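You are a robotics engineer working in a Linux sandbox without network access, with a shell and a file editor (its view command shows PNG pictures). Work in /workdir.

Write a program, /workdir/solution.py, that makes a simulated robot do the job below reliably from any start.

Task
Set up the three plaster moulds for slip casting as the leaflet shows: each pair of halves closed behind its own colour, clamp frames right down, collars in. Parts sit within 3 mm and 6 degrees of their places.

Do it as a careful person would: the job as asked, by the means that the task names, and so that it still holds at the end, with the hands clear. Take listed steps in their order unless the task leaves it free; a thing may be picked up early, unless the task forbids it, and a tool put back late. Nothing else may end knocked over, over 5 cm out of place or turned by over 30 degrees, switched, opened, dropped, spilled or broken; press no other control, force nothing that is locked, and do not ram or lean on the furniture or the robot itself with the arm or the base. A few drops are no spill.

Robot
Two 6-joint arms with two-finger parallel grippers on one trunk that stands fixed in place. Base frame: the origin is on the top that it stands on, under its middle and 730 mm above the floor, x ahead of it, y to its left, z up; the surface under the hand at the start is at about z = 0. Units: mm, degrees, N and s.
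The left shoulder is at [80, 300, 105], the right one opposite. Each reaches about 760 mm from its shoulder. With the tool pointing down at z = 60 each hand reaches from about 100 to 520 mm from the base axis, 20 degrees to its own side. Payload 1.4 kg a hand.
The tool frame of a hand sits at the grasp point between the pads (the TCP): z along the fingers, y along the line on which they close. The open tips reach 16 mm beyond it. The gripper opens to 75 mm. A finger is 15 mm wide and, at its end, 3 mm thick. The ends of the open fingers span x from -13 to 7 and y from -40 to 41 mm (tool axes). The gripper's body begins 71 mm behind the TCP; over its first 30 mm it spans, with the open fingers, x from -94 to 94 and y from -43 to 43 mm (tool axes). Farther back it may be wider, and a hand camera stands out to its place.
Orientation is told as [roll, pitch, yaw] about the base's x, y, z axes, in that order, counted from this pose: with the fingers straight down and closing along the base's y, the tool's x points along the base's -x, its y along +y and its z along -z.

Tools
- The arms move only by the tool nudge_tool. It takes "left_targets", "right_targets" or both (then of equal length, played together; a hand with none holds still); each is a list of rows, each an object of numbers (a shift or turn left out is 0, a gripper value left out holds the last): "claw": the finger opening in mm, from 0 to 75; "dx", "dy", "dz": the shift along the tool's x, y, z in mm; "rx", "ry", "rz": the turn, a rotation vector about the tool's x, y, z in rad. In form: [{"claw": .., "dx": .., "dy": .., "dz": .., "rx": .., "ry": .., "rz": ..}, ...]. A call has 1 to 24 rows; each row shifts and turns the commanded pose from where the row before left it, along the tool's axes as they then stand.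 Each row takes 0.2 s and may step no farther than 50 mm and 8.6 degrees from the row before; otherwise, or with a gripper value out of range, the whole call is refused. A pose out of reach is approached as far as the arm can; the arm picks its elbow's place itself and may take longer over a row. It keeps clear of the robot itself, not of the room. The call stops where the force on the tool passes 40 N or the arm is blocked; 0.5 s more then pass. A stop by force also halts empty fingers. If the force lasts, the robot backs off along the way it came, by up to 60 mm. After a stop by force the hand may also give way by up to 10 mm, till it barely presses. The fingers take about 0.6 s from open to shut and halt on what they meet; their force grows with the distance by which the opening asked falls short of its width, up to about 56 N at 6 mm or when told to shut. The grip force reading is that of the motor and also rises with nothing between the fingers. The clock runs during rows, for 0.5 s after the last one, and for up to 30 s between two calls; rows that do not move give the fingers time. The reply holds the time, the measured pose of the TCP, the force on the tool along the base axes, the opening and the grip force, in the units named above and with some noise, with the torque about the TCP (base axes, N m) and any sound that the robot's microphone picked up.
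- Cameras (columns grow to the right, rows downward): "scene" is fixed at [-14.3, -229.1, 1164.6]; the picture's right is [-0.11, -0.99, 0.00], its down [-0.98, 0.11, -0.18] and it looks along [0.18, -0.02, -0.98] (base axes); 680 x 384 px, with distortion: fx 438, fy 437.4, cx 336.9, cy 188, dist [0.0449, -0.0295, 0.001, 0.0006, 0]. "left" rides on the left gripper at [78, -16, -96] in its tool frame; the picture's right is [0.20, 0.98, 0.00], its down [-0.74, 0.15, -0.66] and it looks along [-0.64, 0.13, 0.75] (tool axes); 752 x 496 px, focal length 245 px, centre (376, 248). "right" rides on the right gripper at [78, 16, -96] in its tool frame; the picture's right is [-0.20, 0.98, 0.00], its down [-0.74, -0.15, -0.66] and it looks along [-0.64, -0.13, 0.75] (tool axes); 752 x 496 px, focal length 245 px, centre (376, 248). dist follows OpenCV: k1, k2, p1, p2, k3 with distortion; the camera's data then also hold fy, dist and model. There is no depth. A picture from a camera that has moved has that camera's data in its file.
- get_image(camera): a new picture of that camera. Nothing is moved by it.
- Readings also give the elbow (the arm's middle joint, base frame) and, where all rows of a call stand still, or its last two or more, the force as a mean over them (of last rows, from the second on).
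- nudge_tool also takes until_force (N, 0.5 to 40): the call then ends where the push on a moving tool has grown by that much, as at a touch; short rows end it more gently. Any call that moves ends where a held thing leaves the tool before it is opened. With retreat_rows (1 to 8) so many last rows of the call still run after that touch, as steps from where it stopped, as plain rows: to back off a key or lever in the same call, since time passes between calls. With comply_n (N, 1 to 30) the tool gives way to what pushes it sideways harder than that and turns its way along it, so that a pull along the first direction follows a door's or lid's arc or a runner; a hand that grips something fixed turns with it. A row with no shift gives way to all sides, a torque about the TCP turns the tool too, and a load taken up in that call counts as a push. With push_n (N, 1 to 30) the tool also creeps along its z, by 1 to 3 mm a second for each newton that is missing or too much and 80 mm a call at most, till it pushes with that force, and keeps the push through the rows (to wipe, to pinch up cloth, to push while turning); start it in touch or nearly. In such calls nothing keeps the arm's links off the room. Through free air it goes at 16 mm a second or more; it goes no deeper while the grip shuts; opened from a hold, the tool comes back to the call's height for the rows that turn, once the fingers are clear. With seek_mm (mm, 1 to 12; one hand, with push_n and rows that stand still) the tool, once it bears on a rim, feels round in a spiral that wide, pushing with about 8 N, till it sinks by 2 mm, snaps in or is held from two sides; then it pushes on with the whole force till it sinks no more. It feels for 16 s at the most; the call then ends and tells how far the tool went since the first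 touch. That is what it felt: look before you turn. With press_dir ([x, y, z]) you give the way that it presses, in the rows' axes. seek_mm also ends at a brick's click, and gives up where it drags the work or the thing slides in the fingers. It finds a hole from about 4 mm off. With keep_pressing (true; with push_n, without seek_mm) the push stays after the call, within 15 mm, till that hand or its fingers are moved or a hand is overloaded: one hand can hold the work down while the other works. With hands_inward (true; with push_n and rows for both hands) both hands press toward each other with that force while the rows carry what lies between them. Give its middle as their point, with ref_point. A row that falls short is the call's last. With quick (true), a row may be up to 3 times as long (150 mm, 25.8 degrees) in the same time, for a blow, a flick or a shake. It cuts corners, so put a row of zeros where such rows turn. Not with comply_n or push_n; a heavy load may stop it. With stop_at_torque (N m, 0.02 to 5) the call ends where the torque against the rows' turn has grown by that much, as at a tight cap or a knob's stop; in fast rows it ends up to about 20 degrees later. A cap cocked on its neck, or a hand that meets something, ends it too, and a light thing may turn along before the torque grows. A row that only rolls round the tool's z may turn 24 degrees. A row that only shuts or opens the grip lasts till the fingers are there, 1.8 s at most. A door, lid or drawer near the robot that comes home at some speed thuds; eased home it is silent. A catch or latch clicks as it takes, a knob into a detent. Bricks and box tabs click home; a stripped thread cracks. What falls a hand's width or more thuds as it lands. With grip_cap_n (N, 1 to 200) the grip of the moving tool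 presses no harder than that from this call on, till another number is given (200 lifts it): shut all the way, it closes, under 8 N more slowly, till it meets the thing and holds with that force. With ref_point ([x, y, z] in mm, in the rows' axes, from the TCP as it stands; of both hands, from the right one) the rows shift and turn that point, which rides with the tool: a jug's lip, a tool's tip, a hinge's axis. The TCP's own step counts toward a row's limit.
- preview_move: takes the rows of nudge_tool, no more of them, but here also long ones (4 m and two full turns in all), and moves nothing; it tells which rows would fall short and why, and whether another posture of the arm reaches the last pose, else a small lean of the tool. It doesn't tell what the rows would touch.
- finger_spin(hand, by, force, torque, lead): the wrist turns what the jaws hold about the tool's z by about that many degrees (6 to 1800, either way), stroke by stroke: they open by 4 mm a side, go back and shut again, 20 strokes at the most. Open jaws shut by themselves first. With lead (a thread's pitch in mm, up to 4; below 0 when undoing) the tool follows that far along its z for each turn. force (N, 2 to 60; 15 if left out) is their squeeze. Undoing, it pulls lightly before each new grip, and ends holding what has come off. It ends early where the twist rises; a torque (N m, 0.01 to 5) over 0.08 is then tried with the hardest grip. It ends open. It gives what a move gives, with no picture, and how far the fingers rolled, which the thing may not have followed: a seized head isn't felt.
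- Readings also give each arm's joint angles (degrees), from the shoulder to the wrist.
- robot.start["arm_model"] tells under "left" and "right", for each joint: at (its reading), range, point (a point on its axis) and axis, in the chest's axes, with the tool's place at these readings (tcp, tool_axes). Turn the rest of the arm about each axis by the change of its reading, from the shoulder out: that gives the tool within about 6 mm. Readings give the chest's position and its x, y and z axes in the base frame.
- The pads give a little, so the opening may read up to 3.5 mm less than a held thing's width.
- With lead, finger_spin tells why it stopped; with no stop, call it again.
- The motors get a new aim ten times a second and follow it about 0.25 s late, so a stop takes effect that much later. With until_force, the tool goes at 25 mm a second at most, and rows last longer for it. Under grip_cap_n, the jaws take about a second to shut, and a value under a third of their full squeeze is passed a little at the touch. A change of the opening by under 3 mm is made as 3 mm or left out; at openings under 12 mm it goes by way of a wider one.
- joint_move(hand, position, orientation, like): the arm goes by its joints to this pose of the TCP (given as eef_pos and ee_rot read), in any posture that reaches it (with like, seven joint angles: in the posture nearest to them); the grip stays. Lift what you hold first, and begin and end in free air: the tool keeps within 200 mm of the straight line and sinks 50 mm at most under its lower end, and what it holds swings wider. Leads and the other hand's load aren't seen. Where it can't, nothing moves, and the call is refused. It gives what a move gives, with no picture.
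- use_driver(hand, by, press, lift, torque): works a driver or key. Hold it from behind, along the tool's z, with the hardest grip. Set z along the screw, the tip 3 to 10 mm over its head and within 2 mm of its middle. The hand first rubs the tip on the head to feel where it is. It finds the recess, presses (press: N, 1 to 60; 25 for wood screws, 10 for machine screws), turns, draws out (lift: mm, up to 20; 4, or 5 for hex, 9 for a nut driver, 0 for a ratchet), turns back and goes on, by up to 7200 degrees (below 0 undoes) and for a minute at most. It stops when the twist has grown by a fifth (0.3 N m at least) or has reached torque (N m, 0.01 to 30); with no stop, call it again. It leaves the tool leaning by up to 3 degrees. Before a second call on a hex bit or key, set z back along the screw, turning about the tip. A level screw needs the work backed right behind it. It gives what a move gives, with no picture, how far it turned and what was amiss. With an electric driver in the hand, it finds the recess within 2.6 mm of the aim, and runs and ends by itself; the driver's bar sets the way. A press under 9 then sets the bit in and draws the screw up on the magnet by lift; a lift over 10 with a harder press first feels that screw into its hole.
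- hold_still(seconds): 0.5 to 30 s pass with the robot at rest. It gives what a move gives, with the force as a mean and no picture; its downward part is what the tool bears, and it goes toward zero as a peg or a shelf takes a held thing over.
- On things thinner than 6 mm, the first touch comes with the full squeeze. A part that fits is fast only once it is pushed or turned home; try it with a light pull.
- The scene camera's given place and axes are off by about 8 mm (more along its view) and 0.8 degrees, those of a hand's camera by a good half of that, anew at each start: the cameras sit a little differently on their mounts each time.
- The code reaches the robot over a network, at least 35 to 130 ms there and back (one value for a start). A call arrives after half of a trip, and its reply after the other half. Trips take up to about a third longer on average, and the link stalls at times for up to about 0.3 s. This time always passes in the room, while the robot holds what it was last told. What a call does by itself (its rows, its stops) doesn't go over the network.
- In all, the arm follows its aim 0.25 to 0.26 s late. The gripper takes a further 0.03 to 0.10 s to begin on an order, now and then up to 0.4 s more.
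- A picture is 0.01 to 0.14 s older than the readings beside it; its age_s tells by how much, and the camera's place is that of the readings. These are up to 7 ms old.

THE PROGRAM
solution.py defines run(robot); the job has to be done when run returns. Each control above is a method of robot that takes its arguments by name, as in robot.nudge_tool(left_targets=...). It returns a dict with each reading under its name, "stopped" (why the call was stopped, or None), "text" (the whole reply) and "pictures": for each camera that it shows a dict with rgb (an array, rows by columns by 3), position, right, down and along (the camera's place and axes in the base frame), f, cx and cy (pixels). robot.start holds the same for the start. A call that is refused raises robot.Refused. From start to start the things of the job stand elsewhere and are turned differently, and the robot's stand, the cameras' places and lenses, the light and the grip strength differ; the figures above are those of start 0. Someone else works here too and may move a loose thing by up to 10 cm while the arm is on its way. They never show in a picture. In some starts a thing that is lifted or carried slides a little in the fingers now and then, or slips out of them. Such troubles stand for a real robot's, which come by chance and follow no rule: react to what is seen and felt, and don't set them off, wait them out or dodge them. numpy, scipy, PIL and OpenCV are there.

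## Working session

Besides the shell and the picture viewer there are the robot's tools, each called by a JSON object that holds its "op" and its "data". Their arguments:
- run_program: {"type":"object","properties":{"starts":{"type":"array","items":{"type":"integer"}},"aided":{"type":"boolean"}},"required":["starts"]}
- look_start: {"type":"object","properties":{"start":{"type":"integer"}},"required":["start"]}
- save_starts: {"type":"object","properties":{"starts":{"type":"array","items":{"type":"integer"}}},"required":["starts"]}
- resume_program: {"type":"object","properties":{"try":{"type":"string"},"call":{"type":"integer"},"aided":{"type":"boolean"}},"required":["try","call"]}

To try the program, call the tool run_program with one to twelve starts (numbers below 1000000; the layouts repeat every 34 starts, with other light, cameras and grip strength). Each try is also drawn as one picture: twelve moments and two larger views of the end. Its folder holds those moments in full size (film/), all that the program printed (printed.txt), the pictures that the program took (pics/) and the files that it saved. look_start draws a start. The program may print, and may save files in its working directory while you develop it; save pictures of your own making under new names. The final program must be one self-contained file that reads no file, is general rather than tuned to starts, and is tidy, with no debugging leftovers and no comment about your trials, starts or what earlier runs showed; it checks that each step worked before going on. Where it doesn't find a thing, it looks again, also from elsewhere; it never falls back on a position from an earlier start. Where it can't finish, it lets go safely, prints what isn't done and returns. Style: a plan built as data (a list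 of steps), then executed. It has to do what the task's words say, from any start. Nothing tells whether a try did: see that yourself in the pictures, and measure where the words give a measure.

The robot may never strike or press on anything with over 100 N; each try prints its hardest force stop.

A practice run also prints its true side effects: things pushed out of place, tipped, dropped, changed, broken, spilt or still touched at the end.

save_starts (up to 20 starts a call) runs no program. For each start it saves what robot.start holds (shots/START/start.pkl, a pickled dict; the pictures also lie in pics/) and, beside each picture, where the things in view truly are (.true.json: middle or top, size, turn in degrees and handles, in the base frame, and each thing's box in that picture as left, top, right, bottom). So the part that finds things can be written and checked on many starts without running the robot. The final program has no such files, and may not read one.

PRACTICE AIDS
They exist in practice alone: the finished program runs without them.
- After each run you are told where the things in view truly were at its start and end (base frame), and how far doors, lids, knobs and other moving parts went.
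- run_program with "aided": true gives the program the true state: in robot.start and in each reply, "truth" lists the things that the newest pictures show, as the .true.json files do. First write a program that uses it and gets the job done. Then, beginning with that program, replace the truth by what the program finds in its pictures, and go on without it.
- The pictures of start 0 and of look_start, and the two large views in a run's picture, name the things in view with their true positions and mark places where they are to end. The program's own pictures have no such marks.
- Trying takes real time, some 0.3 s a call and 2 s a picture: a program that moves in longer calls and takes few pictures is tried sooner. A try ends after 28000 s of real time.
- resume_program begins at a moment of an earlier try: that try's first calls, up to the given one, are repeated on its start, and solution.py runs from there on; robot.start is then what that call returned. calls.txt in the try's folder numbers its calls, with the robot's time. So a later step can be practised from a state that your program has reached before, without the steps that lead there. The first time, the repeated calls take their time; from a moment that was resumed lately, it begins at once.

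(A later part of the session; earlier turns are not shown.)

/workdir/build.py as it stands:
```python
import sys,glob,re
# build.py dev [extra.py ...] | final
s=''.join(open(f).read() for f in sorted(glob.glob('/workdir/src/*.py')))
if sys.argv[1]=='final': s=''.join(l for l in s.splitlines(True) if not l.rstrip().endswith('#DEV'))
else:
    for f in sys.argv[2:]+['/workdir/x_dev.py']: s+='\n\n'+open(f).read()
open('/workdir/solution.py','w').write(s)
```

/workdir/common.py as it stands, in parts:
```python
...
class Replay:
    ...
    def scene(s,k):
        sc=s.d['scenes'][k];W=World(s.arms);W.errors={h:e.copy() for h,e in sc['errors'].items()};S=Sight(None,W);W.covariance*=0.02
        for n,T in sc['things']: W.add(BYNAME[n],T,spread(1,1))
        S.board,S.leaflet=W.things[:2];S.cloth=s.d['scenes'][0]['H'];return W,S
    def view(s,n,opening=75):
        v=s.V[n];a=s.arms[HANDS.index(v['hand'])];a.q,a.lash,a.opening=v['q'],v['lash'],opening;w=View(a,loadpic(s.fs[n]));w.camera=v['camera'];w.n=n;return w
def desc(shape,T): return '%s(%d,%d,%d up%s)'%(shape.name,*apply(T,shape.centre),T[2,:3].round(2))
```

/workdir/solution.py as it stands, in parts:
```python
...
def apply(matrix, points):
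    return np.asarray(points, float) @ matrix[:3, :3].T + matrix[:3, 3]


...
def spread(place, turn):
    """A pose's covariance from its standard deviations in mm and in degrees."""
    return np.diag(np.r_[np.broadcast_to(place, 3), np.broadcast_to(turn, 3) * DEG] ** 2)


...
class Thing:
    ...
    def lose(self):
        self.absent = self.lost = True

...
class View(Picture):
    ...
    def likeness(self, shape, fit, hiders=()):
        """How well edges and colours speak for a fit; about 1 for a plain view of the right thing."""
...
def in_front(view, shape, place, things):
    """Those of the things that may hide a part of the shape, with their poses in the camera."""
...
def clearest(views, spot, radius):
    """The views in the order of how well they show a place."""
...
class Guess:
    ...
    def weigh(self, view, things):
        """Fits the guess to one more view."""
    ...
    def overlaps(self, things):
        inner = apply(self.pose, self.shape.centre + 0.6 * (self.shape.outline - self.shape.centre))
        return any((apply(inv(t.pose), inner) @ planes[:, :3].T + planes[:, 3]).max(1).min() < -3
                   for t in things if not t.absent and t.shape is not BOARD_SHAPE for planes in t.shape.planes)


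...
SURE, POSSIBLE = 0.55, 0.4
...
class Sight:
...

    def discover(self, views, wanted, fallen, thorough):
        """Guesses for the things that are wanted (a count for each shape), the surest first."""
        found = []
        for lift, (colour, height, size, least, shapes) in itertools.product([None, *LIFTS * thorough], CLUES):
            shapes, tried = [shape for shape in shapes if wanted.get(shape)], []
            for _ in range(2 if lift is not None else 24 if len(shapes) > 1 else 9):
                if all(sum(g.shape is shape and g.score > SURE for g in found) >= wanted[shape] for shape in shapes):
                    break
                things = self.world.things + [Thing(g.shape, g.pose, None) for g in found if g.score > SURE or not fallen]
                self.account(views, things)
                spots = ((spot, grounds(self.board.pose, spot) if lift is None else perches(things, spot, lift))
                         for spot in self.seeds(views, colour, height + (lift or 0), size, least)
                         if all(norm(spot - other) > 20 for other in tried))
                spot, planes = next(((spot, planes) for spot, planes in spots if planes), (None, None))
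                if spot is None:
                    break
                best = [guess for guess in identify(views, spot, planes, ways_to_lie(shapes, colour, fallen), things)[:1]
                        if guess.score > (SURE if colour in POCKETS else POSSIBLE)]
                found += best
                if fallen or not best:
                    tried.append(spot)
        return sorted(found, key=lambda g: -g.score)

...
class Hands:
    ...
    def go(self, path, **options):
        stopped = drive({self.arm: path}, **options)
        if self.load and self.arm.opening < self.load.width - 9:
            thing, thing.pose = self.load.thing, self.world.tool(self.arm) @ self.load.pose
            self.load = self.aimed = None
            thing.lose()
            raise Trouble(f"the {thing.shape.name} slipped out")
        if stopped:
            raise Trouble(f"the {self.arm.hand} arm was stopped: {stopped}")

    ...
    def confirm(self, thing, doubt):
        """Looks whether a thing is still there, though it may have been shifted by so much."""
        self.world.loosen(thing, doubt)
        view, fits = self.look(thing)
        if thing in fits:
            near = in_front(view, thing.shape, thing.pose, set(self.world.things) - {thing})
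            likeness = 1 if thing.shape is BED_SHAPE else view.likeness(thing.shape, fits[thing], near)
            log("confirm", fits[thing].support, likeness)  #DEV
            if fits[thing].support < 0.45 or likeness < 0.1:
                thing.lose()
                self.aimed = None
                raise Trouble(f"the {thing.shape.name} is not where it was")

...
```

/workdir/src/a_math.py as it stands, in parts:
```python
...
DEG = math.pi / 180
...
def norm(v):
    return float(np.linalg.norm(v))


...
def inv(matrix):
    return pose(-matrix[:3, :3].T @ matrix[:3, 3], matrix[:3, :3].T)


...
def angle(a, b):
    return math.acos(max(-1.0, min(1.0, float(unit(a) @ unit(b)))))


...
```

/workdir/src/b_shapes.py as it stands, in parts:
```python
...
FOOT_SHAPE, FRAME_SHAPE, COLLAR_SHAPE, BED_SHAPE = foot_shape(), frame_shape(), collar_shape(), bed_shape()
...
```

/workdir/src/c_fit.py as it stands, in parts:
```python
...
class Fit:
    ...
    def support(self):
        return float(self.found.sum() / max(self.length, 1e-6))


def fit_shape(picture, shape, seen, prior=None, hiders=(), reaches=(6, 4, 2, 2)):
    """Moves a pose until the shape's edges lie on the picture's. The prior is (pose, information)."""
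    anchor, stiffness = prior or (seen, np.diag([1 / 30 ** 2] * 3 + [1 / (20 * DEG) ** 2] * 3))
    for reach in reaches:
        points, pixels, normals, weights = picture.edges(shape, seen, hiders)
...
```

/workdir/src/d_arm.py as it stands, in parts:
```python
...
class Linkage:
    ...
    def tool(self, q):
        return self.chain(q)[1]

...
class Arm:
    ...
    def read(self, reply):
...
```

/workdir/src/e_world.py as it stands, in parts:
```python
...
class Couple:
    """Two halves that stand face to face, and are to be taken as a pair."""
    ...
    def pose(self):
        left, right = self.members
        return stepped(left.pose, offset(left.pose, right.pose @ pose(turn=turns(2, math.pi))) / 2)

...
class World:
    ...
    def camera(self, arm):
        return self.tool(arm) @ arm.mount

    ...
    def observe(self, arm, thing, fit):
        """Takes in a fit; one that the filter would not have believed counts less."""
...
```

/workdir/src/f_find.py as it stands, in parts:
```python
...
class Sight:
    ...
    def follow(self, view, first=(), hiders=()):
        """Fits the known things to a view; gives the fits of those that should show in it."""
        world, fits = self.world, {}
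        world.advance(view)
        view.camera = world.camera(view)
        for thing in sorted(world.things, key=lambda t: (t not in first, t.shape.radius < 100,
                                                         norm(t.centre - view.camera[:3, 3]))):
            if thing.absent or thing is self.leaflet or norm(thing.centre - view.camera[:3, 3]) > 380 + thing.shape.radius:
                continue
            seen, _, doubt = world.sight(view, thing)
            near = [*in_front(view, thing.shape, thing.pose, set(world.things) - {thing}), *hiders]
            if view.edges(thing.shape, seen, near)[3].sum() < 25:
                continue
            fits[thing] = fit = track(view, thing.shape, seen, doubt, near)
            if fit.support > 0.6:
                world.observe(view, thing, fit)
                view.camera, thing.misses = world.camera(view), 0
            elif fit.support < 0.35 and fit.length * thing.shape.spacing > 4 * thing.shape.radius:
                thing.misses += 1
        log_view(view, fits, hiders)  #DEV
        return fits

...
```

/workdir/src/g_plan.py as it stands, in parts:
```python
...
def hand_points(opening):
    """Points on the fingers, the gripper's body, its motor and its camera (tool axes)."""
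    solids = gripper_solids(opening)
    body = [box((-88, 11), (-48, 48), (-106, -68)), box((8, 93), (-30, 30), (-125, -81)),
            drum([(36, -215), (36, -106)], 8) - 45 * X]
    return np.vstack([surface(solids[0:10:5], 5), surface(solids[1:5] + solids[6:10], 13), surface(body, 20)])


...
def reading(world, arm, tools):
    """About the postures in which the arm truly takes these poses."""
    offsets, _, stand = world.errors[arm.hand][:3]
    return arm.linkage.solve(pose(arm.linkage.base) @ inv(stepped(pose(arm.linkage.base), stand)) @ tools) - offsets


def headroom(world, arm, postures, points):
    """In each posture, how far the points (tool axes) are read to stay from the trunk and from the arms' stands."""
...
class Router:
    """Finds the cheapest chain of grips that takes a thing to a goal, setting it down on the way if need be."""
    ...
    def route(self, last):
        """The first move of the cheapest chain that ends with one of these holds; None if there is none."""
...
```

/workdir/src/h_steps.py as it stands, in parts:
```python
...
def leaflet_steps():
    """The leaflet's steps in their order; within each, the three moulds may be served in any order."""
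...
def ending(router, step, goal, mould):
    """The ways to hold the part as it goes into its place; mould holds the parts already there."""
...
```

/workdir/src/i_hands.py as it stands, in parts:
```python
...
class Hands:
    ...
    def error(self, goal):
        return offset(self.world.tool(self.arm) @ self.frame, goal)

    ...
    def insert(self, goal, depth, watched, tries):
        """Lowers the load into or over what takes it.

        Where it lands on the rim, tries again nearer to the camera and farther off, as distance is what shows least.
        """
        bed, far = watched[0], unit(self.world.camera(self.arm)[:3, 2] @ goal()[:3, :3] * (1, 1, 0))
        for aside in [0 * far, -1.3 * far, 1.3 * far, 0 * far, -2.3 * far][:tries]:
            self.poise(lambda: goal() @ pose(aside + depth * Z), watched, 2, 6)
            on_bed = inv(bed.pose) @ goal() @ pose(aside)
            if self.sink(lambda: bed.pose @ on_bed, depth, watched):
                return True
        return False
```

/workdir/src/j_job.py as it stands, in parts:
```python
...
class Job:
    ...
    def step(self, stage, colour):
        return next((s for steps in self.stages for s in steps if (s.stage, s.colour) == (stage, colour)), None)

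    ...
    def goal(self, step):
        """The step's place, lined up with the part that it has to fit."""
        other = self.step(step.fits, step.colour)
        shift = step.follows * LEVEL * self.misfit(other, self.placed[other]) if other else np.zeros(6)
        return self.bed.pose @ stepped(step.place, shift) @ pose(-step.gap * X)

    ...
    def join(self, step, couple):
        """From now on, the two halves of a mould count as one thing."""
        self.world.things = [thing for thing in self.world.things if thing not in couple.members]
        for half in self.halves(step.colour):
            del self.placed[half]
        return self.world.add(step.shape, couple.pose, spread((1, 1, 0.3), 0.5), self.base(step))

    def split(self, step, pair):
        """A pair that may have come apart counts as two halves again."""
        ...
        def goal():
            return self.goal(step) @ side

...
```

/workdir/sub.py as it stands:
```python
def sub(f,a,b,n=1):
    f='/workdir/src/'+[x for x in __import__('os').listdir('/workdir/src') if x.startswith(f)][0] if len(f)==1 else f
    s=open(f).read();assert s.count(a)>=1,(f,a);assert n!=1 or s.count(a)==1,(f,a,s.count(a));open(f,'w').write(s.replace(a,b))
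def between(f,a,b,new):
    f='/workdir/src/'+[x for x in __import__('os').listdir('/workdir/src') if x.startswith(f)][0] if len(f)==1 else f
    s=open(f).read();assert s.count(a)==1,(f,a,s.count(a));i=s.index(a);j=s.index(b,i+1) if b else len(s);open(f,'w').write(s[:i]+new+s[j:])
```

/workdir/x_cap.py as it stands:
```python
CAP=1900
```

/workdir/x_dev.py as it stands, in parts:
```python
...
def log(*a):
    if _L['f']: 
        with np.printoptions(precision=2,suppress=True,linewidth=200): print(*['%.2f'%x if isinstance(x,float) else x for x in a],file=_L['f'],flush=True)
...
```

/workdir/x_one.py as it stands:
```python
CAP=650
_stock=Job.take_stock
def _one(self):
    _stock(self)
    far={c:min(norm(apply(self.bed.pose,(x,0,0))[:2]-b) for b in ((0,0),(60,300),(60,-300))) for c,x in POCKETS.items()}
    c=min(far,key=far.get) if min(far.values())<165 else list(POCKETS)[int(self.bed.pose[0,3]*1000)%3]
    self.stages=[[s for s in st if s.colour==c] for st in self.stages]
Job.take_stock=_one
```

```bash
cd /workdir && export OMP_NUM_THREADS=1 OPENBLAS_NUM_THREADS=1 && python - <<'E'
exec(open('sub.py').read())
sub('c','''        return float(self.found.sum() / max(self.length, 1e-6))
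''','''        return float(self.found.sum() / max(self.length, 1e-6))

    @property
    def lopsided(self):
        """Whether one of its two sides plainly is not where the fit has it."""
        return bool((self.found + 6 < 0.38 * self.shown).any())
''')
sub('f','''            if fit.support > 0.6:
                world.observe(view, thing, fit)
                view.camera, thing.misses = world.camera(view), 0
            elif''','''            if len(thing.shape.parts) > 1 and fit.lopsided:
                thing.misses += 1
            elif fit.support > 0.6:
                world.observe(view, thing, fit)
                view.camera, thing.misses = world.camera(view), 0
            elif''')
sub('i','''            on_bed = inv(bed.pose) @ goal() @ pose(aside)
''','''            if any(part.misses > 1 for part in watched if len(part.shape.parts) > 1):
                break
            on_bed = inv(bed.pose) @ goal() @ pose(aside)
''')
sub('j','''        return not thing.lost and norm(error[:2]) < 2.9 + 2 * bool(step.gap) + leeway and -4 < error[2] < 2.6 + leeway \\
            and max(norm(error[3:5]), abs(error[5])) < (4.5 + leeway) * DEG''','''        return (not thing.lost and not (step.pairs and thing.misses > 2)
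                and norm(error[:2]) < 2.9 + 2 * bool(step.gap) + leeway and -4 < error[2] < 2.6 + leeway
                and max(norm(error[3:5]), abs(error[5])) < (4.5 + leeway) * DEG)''')
E
cat > t_plan.py <<'E'
# t_plan.py part nparts: dry-runs the planner on all logged survey scenes (robot's own check taken as headroom > 40)
import sys
exec(open('common.py').read())
def scenes():
    B={}
    for f in sorted(glob.glob('runs/0[12]*/log.pkl')):
        r=f.split('/')[1]
        if r<'016' or r.startswith('019'): continue
        B[int(r.split('start')[1])%34]=r
    return B
def dry(W,S,verbose=False):
    bed=[t for t in W.things if t.shape is BED_SHAPE][0];done={};out=[]
    risk=lambda arm,tool,op:0 if headroom(W,arm,reading(W,arm,tool[None]),hand_points(op))[0]>40 else np.inf
    for stage in leaflet_steps()[:-1]:
        todo=list(stage)
        while todo:
            opts=[];routers={}
            for st in todo:
                mould=[p for s,p in done.items() if s.colour==st.colour]
                for t in [Couple(st.shape,mould[1:3])] if st.pairs else W.things:
                    if t.shape is st.shape and t not in done.values():
                        r=routers.get(t) or Router(S,t,risk);routers[t]=r
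                        m=r.route(ending(r,st,bed.pose@st.place,mould))
                        if m: opts.append((m.cost,st,t,m,mould))
            if not opts: out.append('FAIL:%s %s'%([str(s) for s in todo],[(desc(t.shape,t.pose),np.isfinite(r.first.costs).any()) for t,r in routers.items()]));return out
            c,st,t,m,mould=min(opts,key=lambda o:o[0]);txt=''
            for k in range(5):
                txt+='%s%d%s'%(m.arm.hand[0],round(angle(m.grip.pose[:3,2],-Z)/DEG),'*'*(m.grip.cost>=FETCH))
                if st.pairs: break
                t.pose=m.goal
                if m.final: break
                r=Router(S,t,risk);m=r.route(ending(r,st,bed.pose@st.place,mould))
            out.append('%s:%.0f'%(txt,c));todo.remove(st)
            if not st.pairs: done[st]=t
        out.append('|')
    return out
if __name__=='__main__':
  for k,r in sorted(scenes().items())[int(sys.argv[1])::int(sys.argv[2])]:
    t0=time.time();R=Replay(r);W,S=R.scene(next((i for i,s in enumerate(R.d['scenes']) if len(s['things'])==18),0));o=dry(W,S);print(k,'%.0fs'%(time.time()-t0),' '.join(o),flush=True)
E
(python t_plan.py 0 2 > o0.txt 2>&1 &) ; timeout 560 python t_plan.py 1 2 > o1.txt 2>&1; sort -n o0.txt o1.txt
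```

```text
0 32s r10:1 l20:4 r10:5 | r0:0 r0:1 r10:3 | r10:2 r0:2 l0r0:7 | r10:0 l20:1 r10:2 | r10:0 r10:1 r10:4 | r10:0 r10:1 r20:2 |
1 38s l0:0 r0:0 l0:0 | r0:0 l0:0 l20:3 | l10:1 l0r0:5 r10r20:8 | r10:0 r20:1 r20:1 | r10:0 r20:1 r20:1 | l10:1 l10:1 l20:1 |
2 47s l0:0 l20:1 r10:1 | r20:3 r10:4 l50l0:7 | l10:2 r20*l10:9 l110l50l10:12 | l10:0 l10:0 l10:1 | r10:1 r10:2 r20:2 | l10:0 l10:0 l10:1 |
3 82s l0:0 l0:0 l10:0 | l0:0 l10:0 l0:1 | r10:1 r110l40l10:13 r110l50l10:15 | l10:0 l10:1 l0:1 | r20:1 l20:1 r10l0:5 | l10:0 l10:0 l10:1 |
4 42s l0:0 l40:6 r40l0:10 | l0:0 l0:0 l10:5 | r0:3 r20l10:6 r30*l10:12 | l10:0 l10:0 l10:0 | r10:1 r20:3 r0l10:5 | l10:0 l10:0 l10:0 |
5 39s r0:0 l0:0 l45l0:9 | l0:0 l0:0 l10:0 | r10l0:5 r20l10:6 r10l10:7 | l0:0 r10:0 l10:0 | r10:1 r20:2 r0l10:5 | l0:0 l10:0 l10:1 |
6 64s r0:0 l0:0 l10:3 | r10:0 r10:0 l10:1 | l10:0 l20:4 r100r50r0:12 | l0:0 r10:0 r10:0 | r10:0 r10:1 r10:1 | l0:0 l10:1 l20:2 |
8 37s r0:0 l20:3 l10:3 | r10:0 l0:1 r10:4 | l10:2 l10:5 r0r20:10 | l20:1 r20:1 l10:1 | r10:1 r20:1 r20:1 | l10:1 l20:1 l20:1 |
10 45s l0:0 l0:0 r0:0 | l10:1 l0:1 r0:1 | r10:1 r20*l10:8 l110l50l10:13 | r10:0 r10:0 r10:1 | r10:0 r10:1 r10:1 | l20:1 l20:1 l20:1 |
13 48s l0:0 l0:0 l0:1 | l10:0 l0:1 l10l10:5 | r10l10:6 r10l10:6 r0l0:9 | r20:1 r20:1 r20:2 | r20:1 l20:2 r30:3 | l10:1 l10:1 l10:1 |
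14 48s r0:0 r0:0 r10:0 | r0:0 l20:2 l10:3 | l0r10:5 r40*r0:11 r110r50r10:12 | r10:0 r10:0 l20:2 | r10:0 r10:1 r10:2 | r10:0 l20:1 l20:2 |
15 46s l0:0 l0:0 l10:1 | l0:0 l10:0 l10:3 | l10:0 r10:2 r0l0:5 | l10:0 l10:1 l10:3 | l10:0 l20:2 r0l10:7 | l10:0 l10:0 l20:3 |
17 59s l0:0 l10:0 r0l0:5 | l0:0 l10:0 l10:0 | l0:1 r30l0:7 r100l50l0:12 | l0:0 l10:0 l10:0 | r20:1 l20:1 r0l10:4 | l10:0 l10:0 l20:1 |
18 53s l0:0 l0:0 l45*l0:9 | l0:0 l0:0 l0:0 | l20:3 r30:4 r0l10:5 | l0:0 l10:0 l10:0 | l10:0 l20:1 r30:3 | l10:0 l10:0 l10:0 |
19 52s l0:0 r20:2 l30:5 | l0:0 l10:4 r10l0:5 | r0l10:6 r30l10:8 l110l50l10:12 | l10:0 l10:0 r10:1 | r10:1 r20:2 r30:3 | l10:0 l10:0 l10:0 |
23 68s r0:0 r0:0 l0:0 | l10:0 r10:0 l10:1 | r0:1 r90l40:11 l90l50r10:12 | l0:0 r10:1 l0:1 | r10:0 r10:1 r20:1 | l10:0 l10:0 l10:0 |
```

```bash
cd /workdir && export OMP_NUM_THREADS=1 OPENBLAS_NUM_THREADS=1 && sort -n o0.txt o1.txt | tail -4; python build.py dev x_cap.py; tail -30 fake.py | cut -c1-220; time timeout 570 python fake.py 102 2>&1 | tail -40
```

```text
18 53s l0:0 l0:0 l45*l0:9 | l0:0 l0:0 l0:0 | l20:3 r30:4 r0l10:5 | l0:0 l10:0 l10:0 | l10:0 l20:1 r30:3 | l10:0 l10:0 l10:0 |
19 52s l0:0 r20:2 l30:5 | l0:0 l10:4 r10l0:5 | r0l10:6 r30l10:8 l110l50l10:12 | l10:0 l10:0 r10:1 | r10:1 r20:2 r30:3 | l10:0 l10:0 l10:0 |
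23 68s r0:0 r0:0 l0:0 | l10:0 r10:0 l10:1 | r0:1 r90l40:11 l90l50r10:12 | l0:0 r10:1 l0:1 | r10:0 r10:1 r20:1 | l10:0 l10:0 l10:0 |
28 38s l0:0 r10:4 l45l0:10 | l0:0 l0:0 l0:0 | r10:2 l20:2 r10l0:9 | l0:0 l10:0 l10:3 | r20:1 r20:1 r0l10:6 | l10:0 l10:0 l10:1 |
            if abs(d)<1e-3: return
            for a,b in zip(P,np.roll(P,-1,0)):
                if a[2]>8: Q.append(a)
                if (a[2]>8)!=(b[2]>8): Q.append(a+(b-a)*(8-a[2])/(b[2]-a[2]))
            if len(Q)<3: return
            Q=np.array(Q);px=f*Q[:,:2]/Q[:,2:]+(W/2-.5,H/2-.5);lo=np.clip(px.min(0),0,(W,H)).astype(int);hi=np.clip(px.max(0)+2,0,(W,H)).astype(int)
            if (hi<=lo).any(): return
            m=np.zeros((hi-lo)[::-1],np.uint8);cv2.fillConvexPoly(m,((px-lo)*8).round().astype(np.int32),1,shift=3)
            iz=((n[0]*(np.arange(lo[0],hi[0],dtype=np.float32)-W/2+.5)/f)[None]+(n[1]*(np.arange(lo[1],hi[1],dtype=np.float32)-H/2+.5)/f+n[2])[:,None])/d*bias
            z=zb[lo[1]:hi[1],lo[0]:hi[0]];m=(m>0)&(iz>z);z[m]=iz[m];im[lo[1]:hi[1],lo[0]:hi[0]][m]=col
        def solid(c,T,col):
            key=c.tobytes()
            if key not in _F:
                _F[key]=[]
                for pl in hull(c):
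                    P=c[np.abs(c@pl[:3]+pl[3])<.05];u=unit(P[0]-P.mean(0));_F[key].append((P[np.argsort(np.arctan2((P-P.mean(0))@np.cross(pl[:3],u),(P-P.mean(0))@u))],pl))
            eye=apply(inv(T),C[:3,3])
            for P,pl in _F[key]:
                if eye@pl[:3]+pl[3]>0 and len(P)>2: face(apply(T,P),np.array(col)*(.72+.28*(T[:3,:3]@pl[:3])@light))
        for sh,T in s.things:
            for c in sh.corners: solid(c,T,COL[sh.colour])
            for col,P,n in sh.patches: face(apply(T,P),COL[col],1.002)
            if sh is COLLAR_SHAPE: face(apply(T,drum([(16.8,26)],20)),(24,21,19),1.002)
        for c in gripper_solids(round(s.open[h]))[:-1]: solid(c,s.true(h),(30,30,30))
        im=cv2.resize(im,(752,496),interpolation=cv2.INTER_AREA);N=s.L[h].tool(s.q[h])@s.nom[h]
        s.last=im.clip(0,255).astype(np.uint8)
        return dict(pictures={h:dict(rgb=s.last,f=245,cx=376,cy=248,position=N[:3,3],right=N[:3,0],down=N[:3,1],along=N[:3,2])})
_F={};_all_steps=leaflet_steps
if __name__=='__main__':
    a=sys.argv[1:]+[0,0];os.makedirs('/tmp/f'+a[0],exist_ok=True);os.chdir('/tmp/f'+a[0]);R=Fake(int(a[0]),float(a[1]),float(a[2]));run(R);print('clock',R.clock)
real	9m30.013s
user	9m11.141s
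sys	0m1.059s
```

```bash
cd /workdir && ls -t /tmp/f102; grep "==" /tmp/f102/log.txt | cut -c1-130 | tail -40; cat o0.txt | cut -c1-50
```

```text
log.txt
log.pkl
== SCENE missing []
== risk left [174. 163.  33.] [ 0.3 -0.1 -0.9] 0
== risk left [ 214. -170.   51.] [-0.  -0.3 -0.9] 0
== risk left [ 111. -152.   46.] [-0.  -0.3 -0.9] 0
== risk left [178. 164.  32.] [ 0.  -0.2 -1. ] 0
== risk left [   7. -137.   39.] [ 0.1 -0.  -1. ] 0
== risk right [106. -30.  34.] [ 0.  -0.1 -1. ] 0
== risk right [ 111. -154.   48.] [ 0.  -0.2 -1. ] 0
== risk right [   5. -137.   42.] [ 0.2 -0.  -1. ] 0
== risk right [ 111. -154.   45.] [ 0.  -0.2 -1. ] 0
== risk right [   9. -138.   40.] [-0.1  0.  -1. ] 0
== DO foot of the blue mould right True 1.70 [ 181. -660.   14.] 10 56
== RESULT foot of the blue mould [0.5 1.8 0.6 -1.4 -0.2 0.1] []
== risk right [106. -30.  31.] [ 0.  -0.1 -1. ] 0
== risk right [   6. -137.   39.] [ 0.2 -0.  -1. ] 0
== DO foot of the green mould left True 3.80 [178. 161.  18.] 0 56
== TROUBLE there is no free way
== PUT AWAY [172. 112.   9.]
== LOST foot [172. 112.  21.]
== SCENE missing []
== risk right [172. 112.  34.] [-0.  0. -1.] 0
== risk right [   7. -137.   39.] [ 0.1 -0.  -1. ] 0
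== DO foot of the green mould right True 1.60 [172. 112.  20.] 0 56
== RESULT foot of the green mould [-1.7 1.4 -0.3 0.1 0.1 -0.5] []
== DO foot of the red mould right True 4.40 [107. -31.  17.] 10 56
== RESULT foot of the red mould [2.0 1.4 -0.1 0.3 -0.3 0.0] []
== risk right [ 121. -158.   87.] [ 0.1 -0.  -1. ] 0
== risk right [ 118. -157.   87.] [ 0.4 -0.1 -0.9] 0
== risk left [ 221. -175.   68.] [ 0.5 -0.1 -0.8] 0
== risk right [  20. -140.   69.] [-0.1  0.  -1. ] 0
== risk right [  18. -140.   69.] [ 0.1 -0.  -1. ] 0
== DO left half of the blue mould right True 0.80 [ 201. -462.   44.] 0 56
== RESULT left half of the blue mould [-1.0 1.7 0.1 0.1 0.3 -0.1] []
== SEEN foot of the blue mould [0.0 3.1 0.1 0.1 0.3 -0.1] [0.95, 0.84]
== SEEN left half of the blue mould [-1.4 1.3 0.2 -0.0 0.2 -0.0] [0.83, 0.75]
== DO left half of the green mould right True 1.60 [295.  46.  39.] 10 56
== TROUBLE the bed is not where it was
== LOST bed [ 112. -153.   17.]
== TROUBLE a bed is nowhere to be seen
== LOST bed [ 112. -153.   17.]
0 32s r10:1 l20:4 r10:5 | r0:0 r0:1 r10:3 | r10:2 
2 47s l0:0 l20:1 r10:1 | r20:3 r10:4 l50l0:7 | l10
4 42s l0:0 l40:6 r40l0:10 | l0:0 l0:0 l10:5 | r0:3
6 64s r0:0 l0:0 l10:3 | r10:0 r10:0 l10:1 | l10:0 
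10 45s l0:0 l0:0 r0:0 | l10:1 l0:1 r0:1 | r10:1 r2
14 48s r0:0 r0:0 r10:0 | r0:0 l20:2 l10:3 | l0r10:
17 59s l0:0 l10:0 r0l0:5 | l0:0 l10:0 l10:0 | l0:1
19 52s l0:0 r20:2 l30:5 | l0:0 l10:4 r10l0:5 | r0l
28 38s l0:0 r10:4 l45l0:10 | l0:0 l0:0 l0:0 | r10:
```

```bash
cd /workdir && export OMP_NUM_THREADS=1 OPENBLAS_NUM_THREADS=1 && sed -i "s/^if __name__=='__main__':/if os.environ.get('ONE'): exec(open('x_one.py').read())\nif __name__=='__main__':/" fake.py && (ONE=1 timeout 400 python fake.py 112 > /tmp/o112 2>&1 &); sleep 1; cat > t_x.py <<'E'
exec(open('common.py').read())
d=pickle.load(open('/tmp/f102/log.pkl','rb')) if os.path.getsize('/tmp/f102/log.pkl') else None
E
grep -n -B12 -A3 "no free way" /tmp/f102/log.txt | cut -c1-150; grep -n -B8 -A1 "bed is not" /tmp/f102/log.txt | cut -c1-150; sleep 150; cat /tmp/o112; grep "==" /tmp/f112/log.txt | cut -c1-130
```

```text
96-confirm 0.85 1.22
97-aligned [-0.0 -0.8 0.1 -0.2 -0.1 -0.1]
98-steer [1.5 -5.8 -23.0 -0.2 -0.1 -0.1] [-1.09  2.41  4.42 -7.14 -0.17 -1.  ] 
99-  drive l 5 t86.6 F [0 0 0] w71.0 behind [-0.3  0.4  0.8 -0.6 -0.6 -0.5] h [-1  1  1 -1 -1 -1] 
100-look 34 foot:83 bed:82 board:92 blue:75 red:83 foot:66
101-confirm 0.84 1.21
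102-aligned [0.2 -0.4 -1.0 -0.0 -0.1 -0.0]
103-  drive l 5 t88.1 F [0 0 0] w54.0 behind [-0.3  0.4  0.8 -0.6 -0.6 -0.5] h [-1  1  1 -1 -1 -1] 
104-closed 54.00 [-0.1 0.0 -1.1 0.0 -0.1 -0.0]
105-  drive l 7 t90.0 F [0 0 0] w54.0 behind [ 0.3 -0.4 -0.9  0.6  0.6  0.5] h [ 1 -1 -1  1  1  1] 
106-load 0.79 [0.0 -0.0 0.0 0.0 0.1 -0.0]
107-look 35 bed:79 board:96 blue:76 green:78 red:83 foot:69
108:== TROUBLE there is no free way
109-  drive l 4 t91.3 F [0 0 0] w54.0 behind [ 0.3 -0.3 -0.9  0.6  0.6  0.5] h [ 1 -1 -1  1  1  1] 
110-== PUT AWAY [172. 112.   9.]
111-travel left [array([173., 114.,  58.])]
310-  drive r 7 t227.1 F [0 0 0] w54.0 behind [ 0.3 -1.3 -0.9  0.6 -0.6 -0.5] h [ 1 -1 -1  1 -1 -1] 
311-load 0.89 [-0.1 0.1 0.1 -0.0 -0.0 0.0]
312-look 72 board:99 red:83 colla:97 blue:91 colla:97
313-travel right [array([295.,  41., 200.]), array([  33., -144.,  200.]), array([  33., -144.,   96.])]
314-  drive r 27 t233.5 F [0 0 0] w54.0 behind [ 0.3  0.5  0.9 -0.6 -0.6 -0.5] h [ 1  1  1 -1 -1 -1] 
315-load 0.82 [-0.0 0.0 0.0 -0.0 0.0 0.0]
316-look 73 bed:26 blue:71 foot:94 foot:96
317-confirm 0.26 1
318:== TROUBLE the bed is not where it was
319-  drive r 5 t235.0 F [0 0 0] w54.0 behind [-0.3  0.5 -0.8  0.6 -0.6 -0.5] h [-1  1 -1  1 -1 -1] 
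All three moulds are set up.
clock 282.0000000000001
== SCENE missing []
== DO foot of the blue mould right True 0.00 [ 343. -442.   12.] 0 56
== RESULT foot of the blue mould [1.1 0.5 0.3 -0.0 -0.2 -0.1] []
== risk right [ 224. -222.   58.] [-0. -0. -1.] 0
== DO left half of the blue mould right True 1.80 [ 224. -222.   44.] 0 56
== RESULT left half of the blue mould [-0.5 0.2 0.3 -0.1 0.2 -0.0] []
== DO right half of the blue mould left False 13.50 [563. 340.  15.] 110 56
== DO right half of the blue mould left False 8.70 [426. 477.  14.] 50 56
== DO right half of the blue mould right True 1.30 [256.  83.  44.] 10 56
== RESULT right half of the blue mould [2.5 0.3 0.2 -0.0 0.2 -0.1] ['[-0.1 0.1 0.0 0.1 0.2 -0.4]']
== DO closed pair of the blue mould left True 1.20 [259. -54.  73.] 20 50
== RESULT closed pair of the blue mould [0.3 0.3 0.3 0.3 0.3 0.0] []
== DO frame of the blue mould right True 0.90 [ 448. -238.   18.] 10 58
== RESULT frame of the blue mould [1.2 0.2 1.3 -0.0 -1.0 -0.5] ['[1.3 0.1 -0.3 -0.1 -0.7 -0.1]']
== DO collar of the blue mould left True 1.20 [436. 382.  22.] 20 42
== RESULT collar of the blue mould [1.1 0.0 -0.7 0.0 -0.1 -0.0] ['[1.0 0.4 -0.2 0.0 -0.6 -0.4]', '[0.9 -0.8 1.3 -0.5 -0.6 -0.3]']
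== SEEN foot of the blue mould [0.9 0.7 0.2 0.1 -0.2 -0.1] []
== SEEN closed pair of the blue mould [0.6 1.0 -0.3 -0.1 -0.5 -0.5] [0.65, 0.82]
== SEEN frame of the blue mould [0.6 0.5 1.7 -0.5 -0.8 -0.4] [0.79, 0.88]
== SEEN collar of the blue mould [1.0 -0.1 -0.1 0.0 -0.0 -0.0] [0.97, 0.96]
== END cpu 83.87
```

```bash
cd /workdir && export OMP_NUM_THREADS=1 OPENBLAS_NUM_THREADS=1 && python - <<'E'
import pickle,glob,numpy as np
L=[]
for f in glob.glob('runs/018*/log.pkl'):
    d=pickle.load(open(f,'rb'))
    for v in d['views']:
        for x in v['fits']:
            if x[0]=='bed' and v['load']: L.append((x[2],x[3],f[5:16],v['n']))
a=np.array([l[:2] for l in L]);print(len(a),np.percentile(a[:,0],[0,.2,1,5,50]),np.percentile(a[:,1],[0,1,5,50]));print([(round(l[0],2),round(l[1]),l[2],l[3]) for l in sorted(L)[:14]])
E
```

```text
1340 [0.27930648 0.35390321 0.48121062 0.73702096 0.86743515] [ 26.5    42.824  75.78  173.79 ]
[(0.28, 70, '018_start39', 132), (0.31, 81, '018_start62', 346), (0.33, 88, '018_start62', 345), (0.37, 95, '018_start35', 156), (0.39, 187, '018_start35', 61), (0.4, 111, '018_start62', 344), (0.41, 317, '018_start48', 303), (0.41, 320, '018_start48', 304), (0.42, 319, '018_start48', 306), (0.42, 318, '018_start48', 305), (0.44, 319, '018_start62', 433), (0.45, 287, '018_start62', 474), (0.46, 75, '018_start62', 385), (0.48, 316, '018_start48', 302)]
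```

```bash
cd /workdir && export OMP_NUM_THREADS=1 OPENBLAS_NUM_THREADS=1 && python - <<'E'
exec(open('sub.py').read())
between('i','''            near = in_front(view, thing.shape, thing.pose, set(self.world.things) - {thing})
            likeness''','''                thing.lose()
                self.aimed = None''','''            fit, near = fits[thing], in_front(view, thing.shape, thing.pose, set(self.world.things) - {thing})
            log("confirm", fit.support, view.likeness(thing.shape, fit, near))  #DEV
            if (fit.support < 0.35 and fit.length > 100 if thing.shape is BED_SHAPE
                    else fit.support < 0.45 or view.likeness(thing.shape, fit, near) < 0.1):
''')
sub('f','''        found = []
        for lift, (colour''','''        found = [guess for guess in self.unmoved(views) if guess.score > 1.3 * SURE]
        for lift, (colour''')
sub('f','''    def discover(self, views''','''    def unmoved(self, views):
        """Guesses that the lost things still are where they were."""
        for thing in (thing for thing in self.world.things if thing.lost):
            guess = Guess(thing.shape, thing.pose, spread(3, 2), apply(thing.pose, thing.shape.outline)[:, 2].min())
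            for view in clearest(views, thing.centre, 35)[:5]:
                guess.weigh(view, self.world.things)
            if len(guess.scores) > 1 and not guess.overlaps(self.world.things):
                yield guess

    def discover(self, views''')
E
python build.py dev x_cap.py && python -c "
import ast;ast.parse(open('solution.py').read())" && cp -r src old/v5b
```

```text
(no output)
```

```bash
cd /workdir && export OMP_NUM_THREADS=1 OPENBLAS_NUM_THREADS=1 && python build.py dev x_cap.py && wc -l solution.py src/*.py && python -c "import ast;ast.parse(open('solution.py').read())" && cat x_cap.py
```

```text
  2627 solution.py
    95 src/a_math.py
   232 src/b_shapes.py
   245 src/c_fit.py
   232 src/d_arm.py
   162 src/e_world.py
   435 src/f_find.py
   426 src/g_plan.py
    60 src/h_steps.py
   389 src/i_hands.py
   316 src/j_job.py
  5219 total
CAP=1900
```

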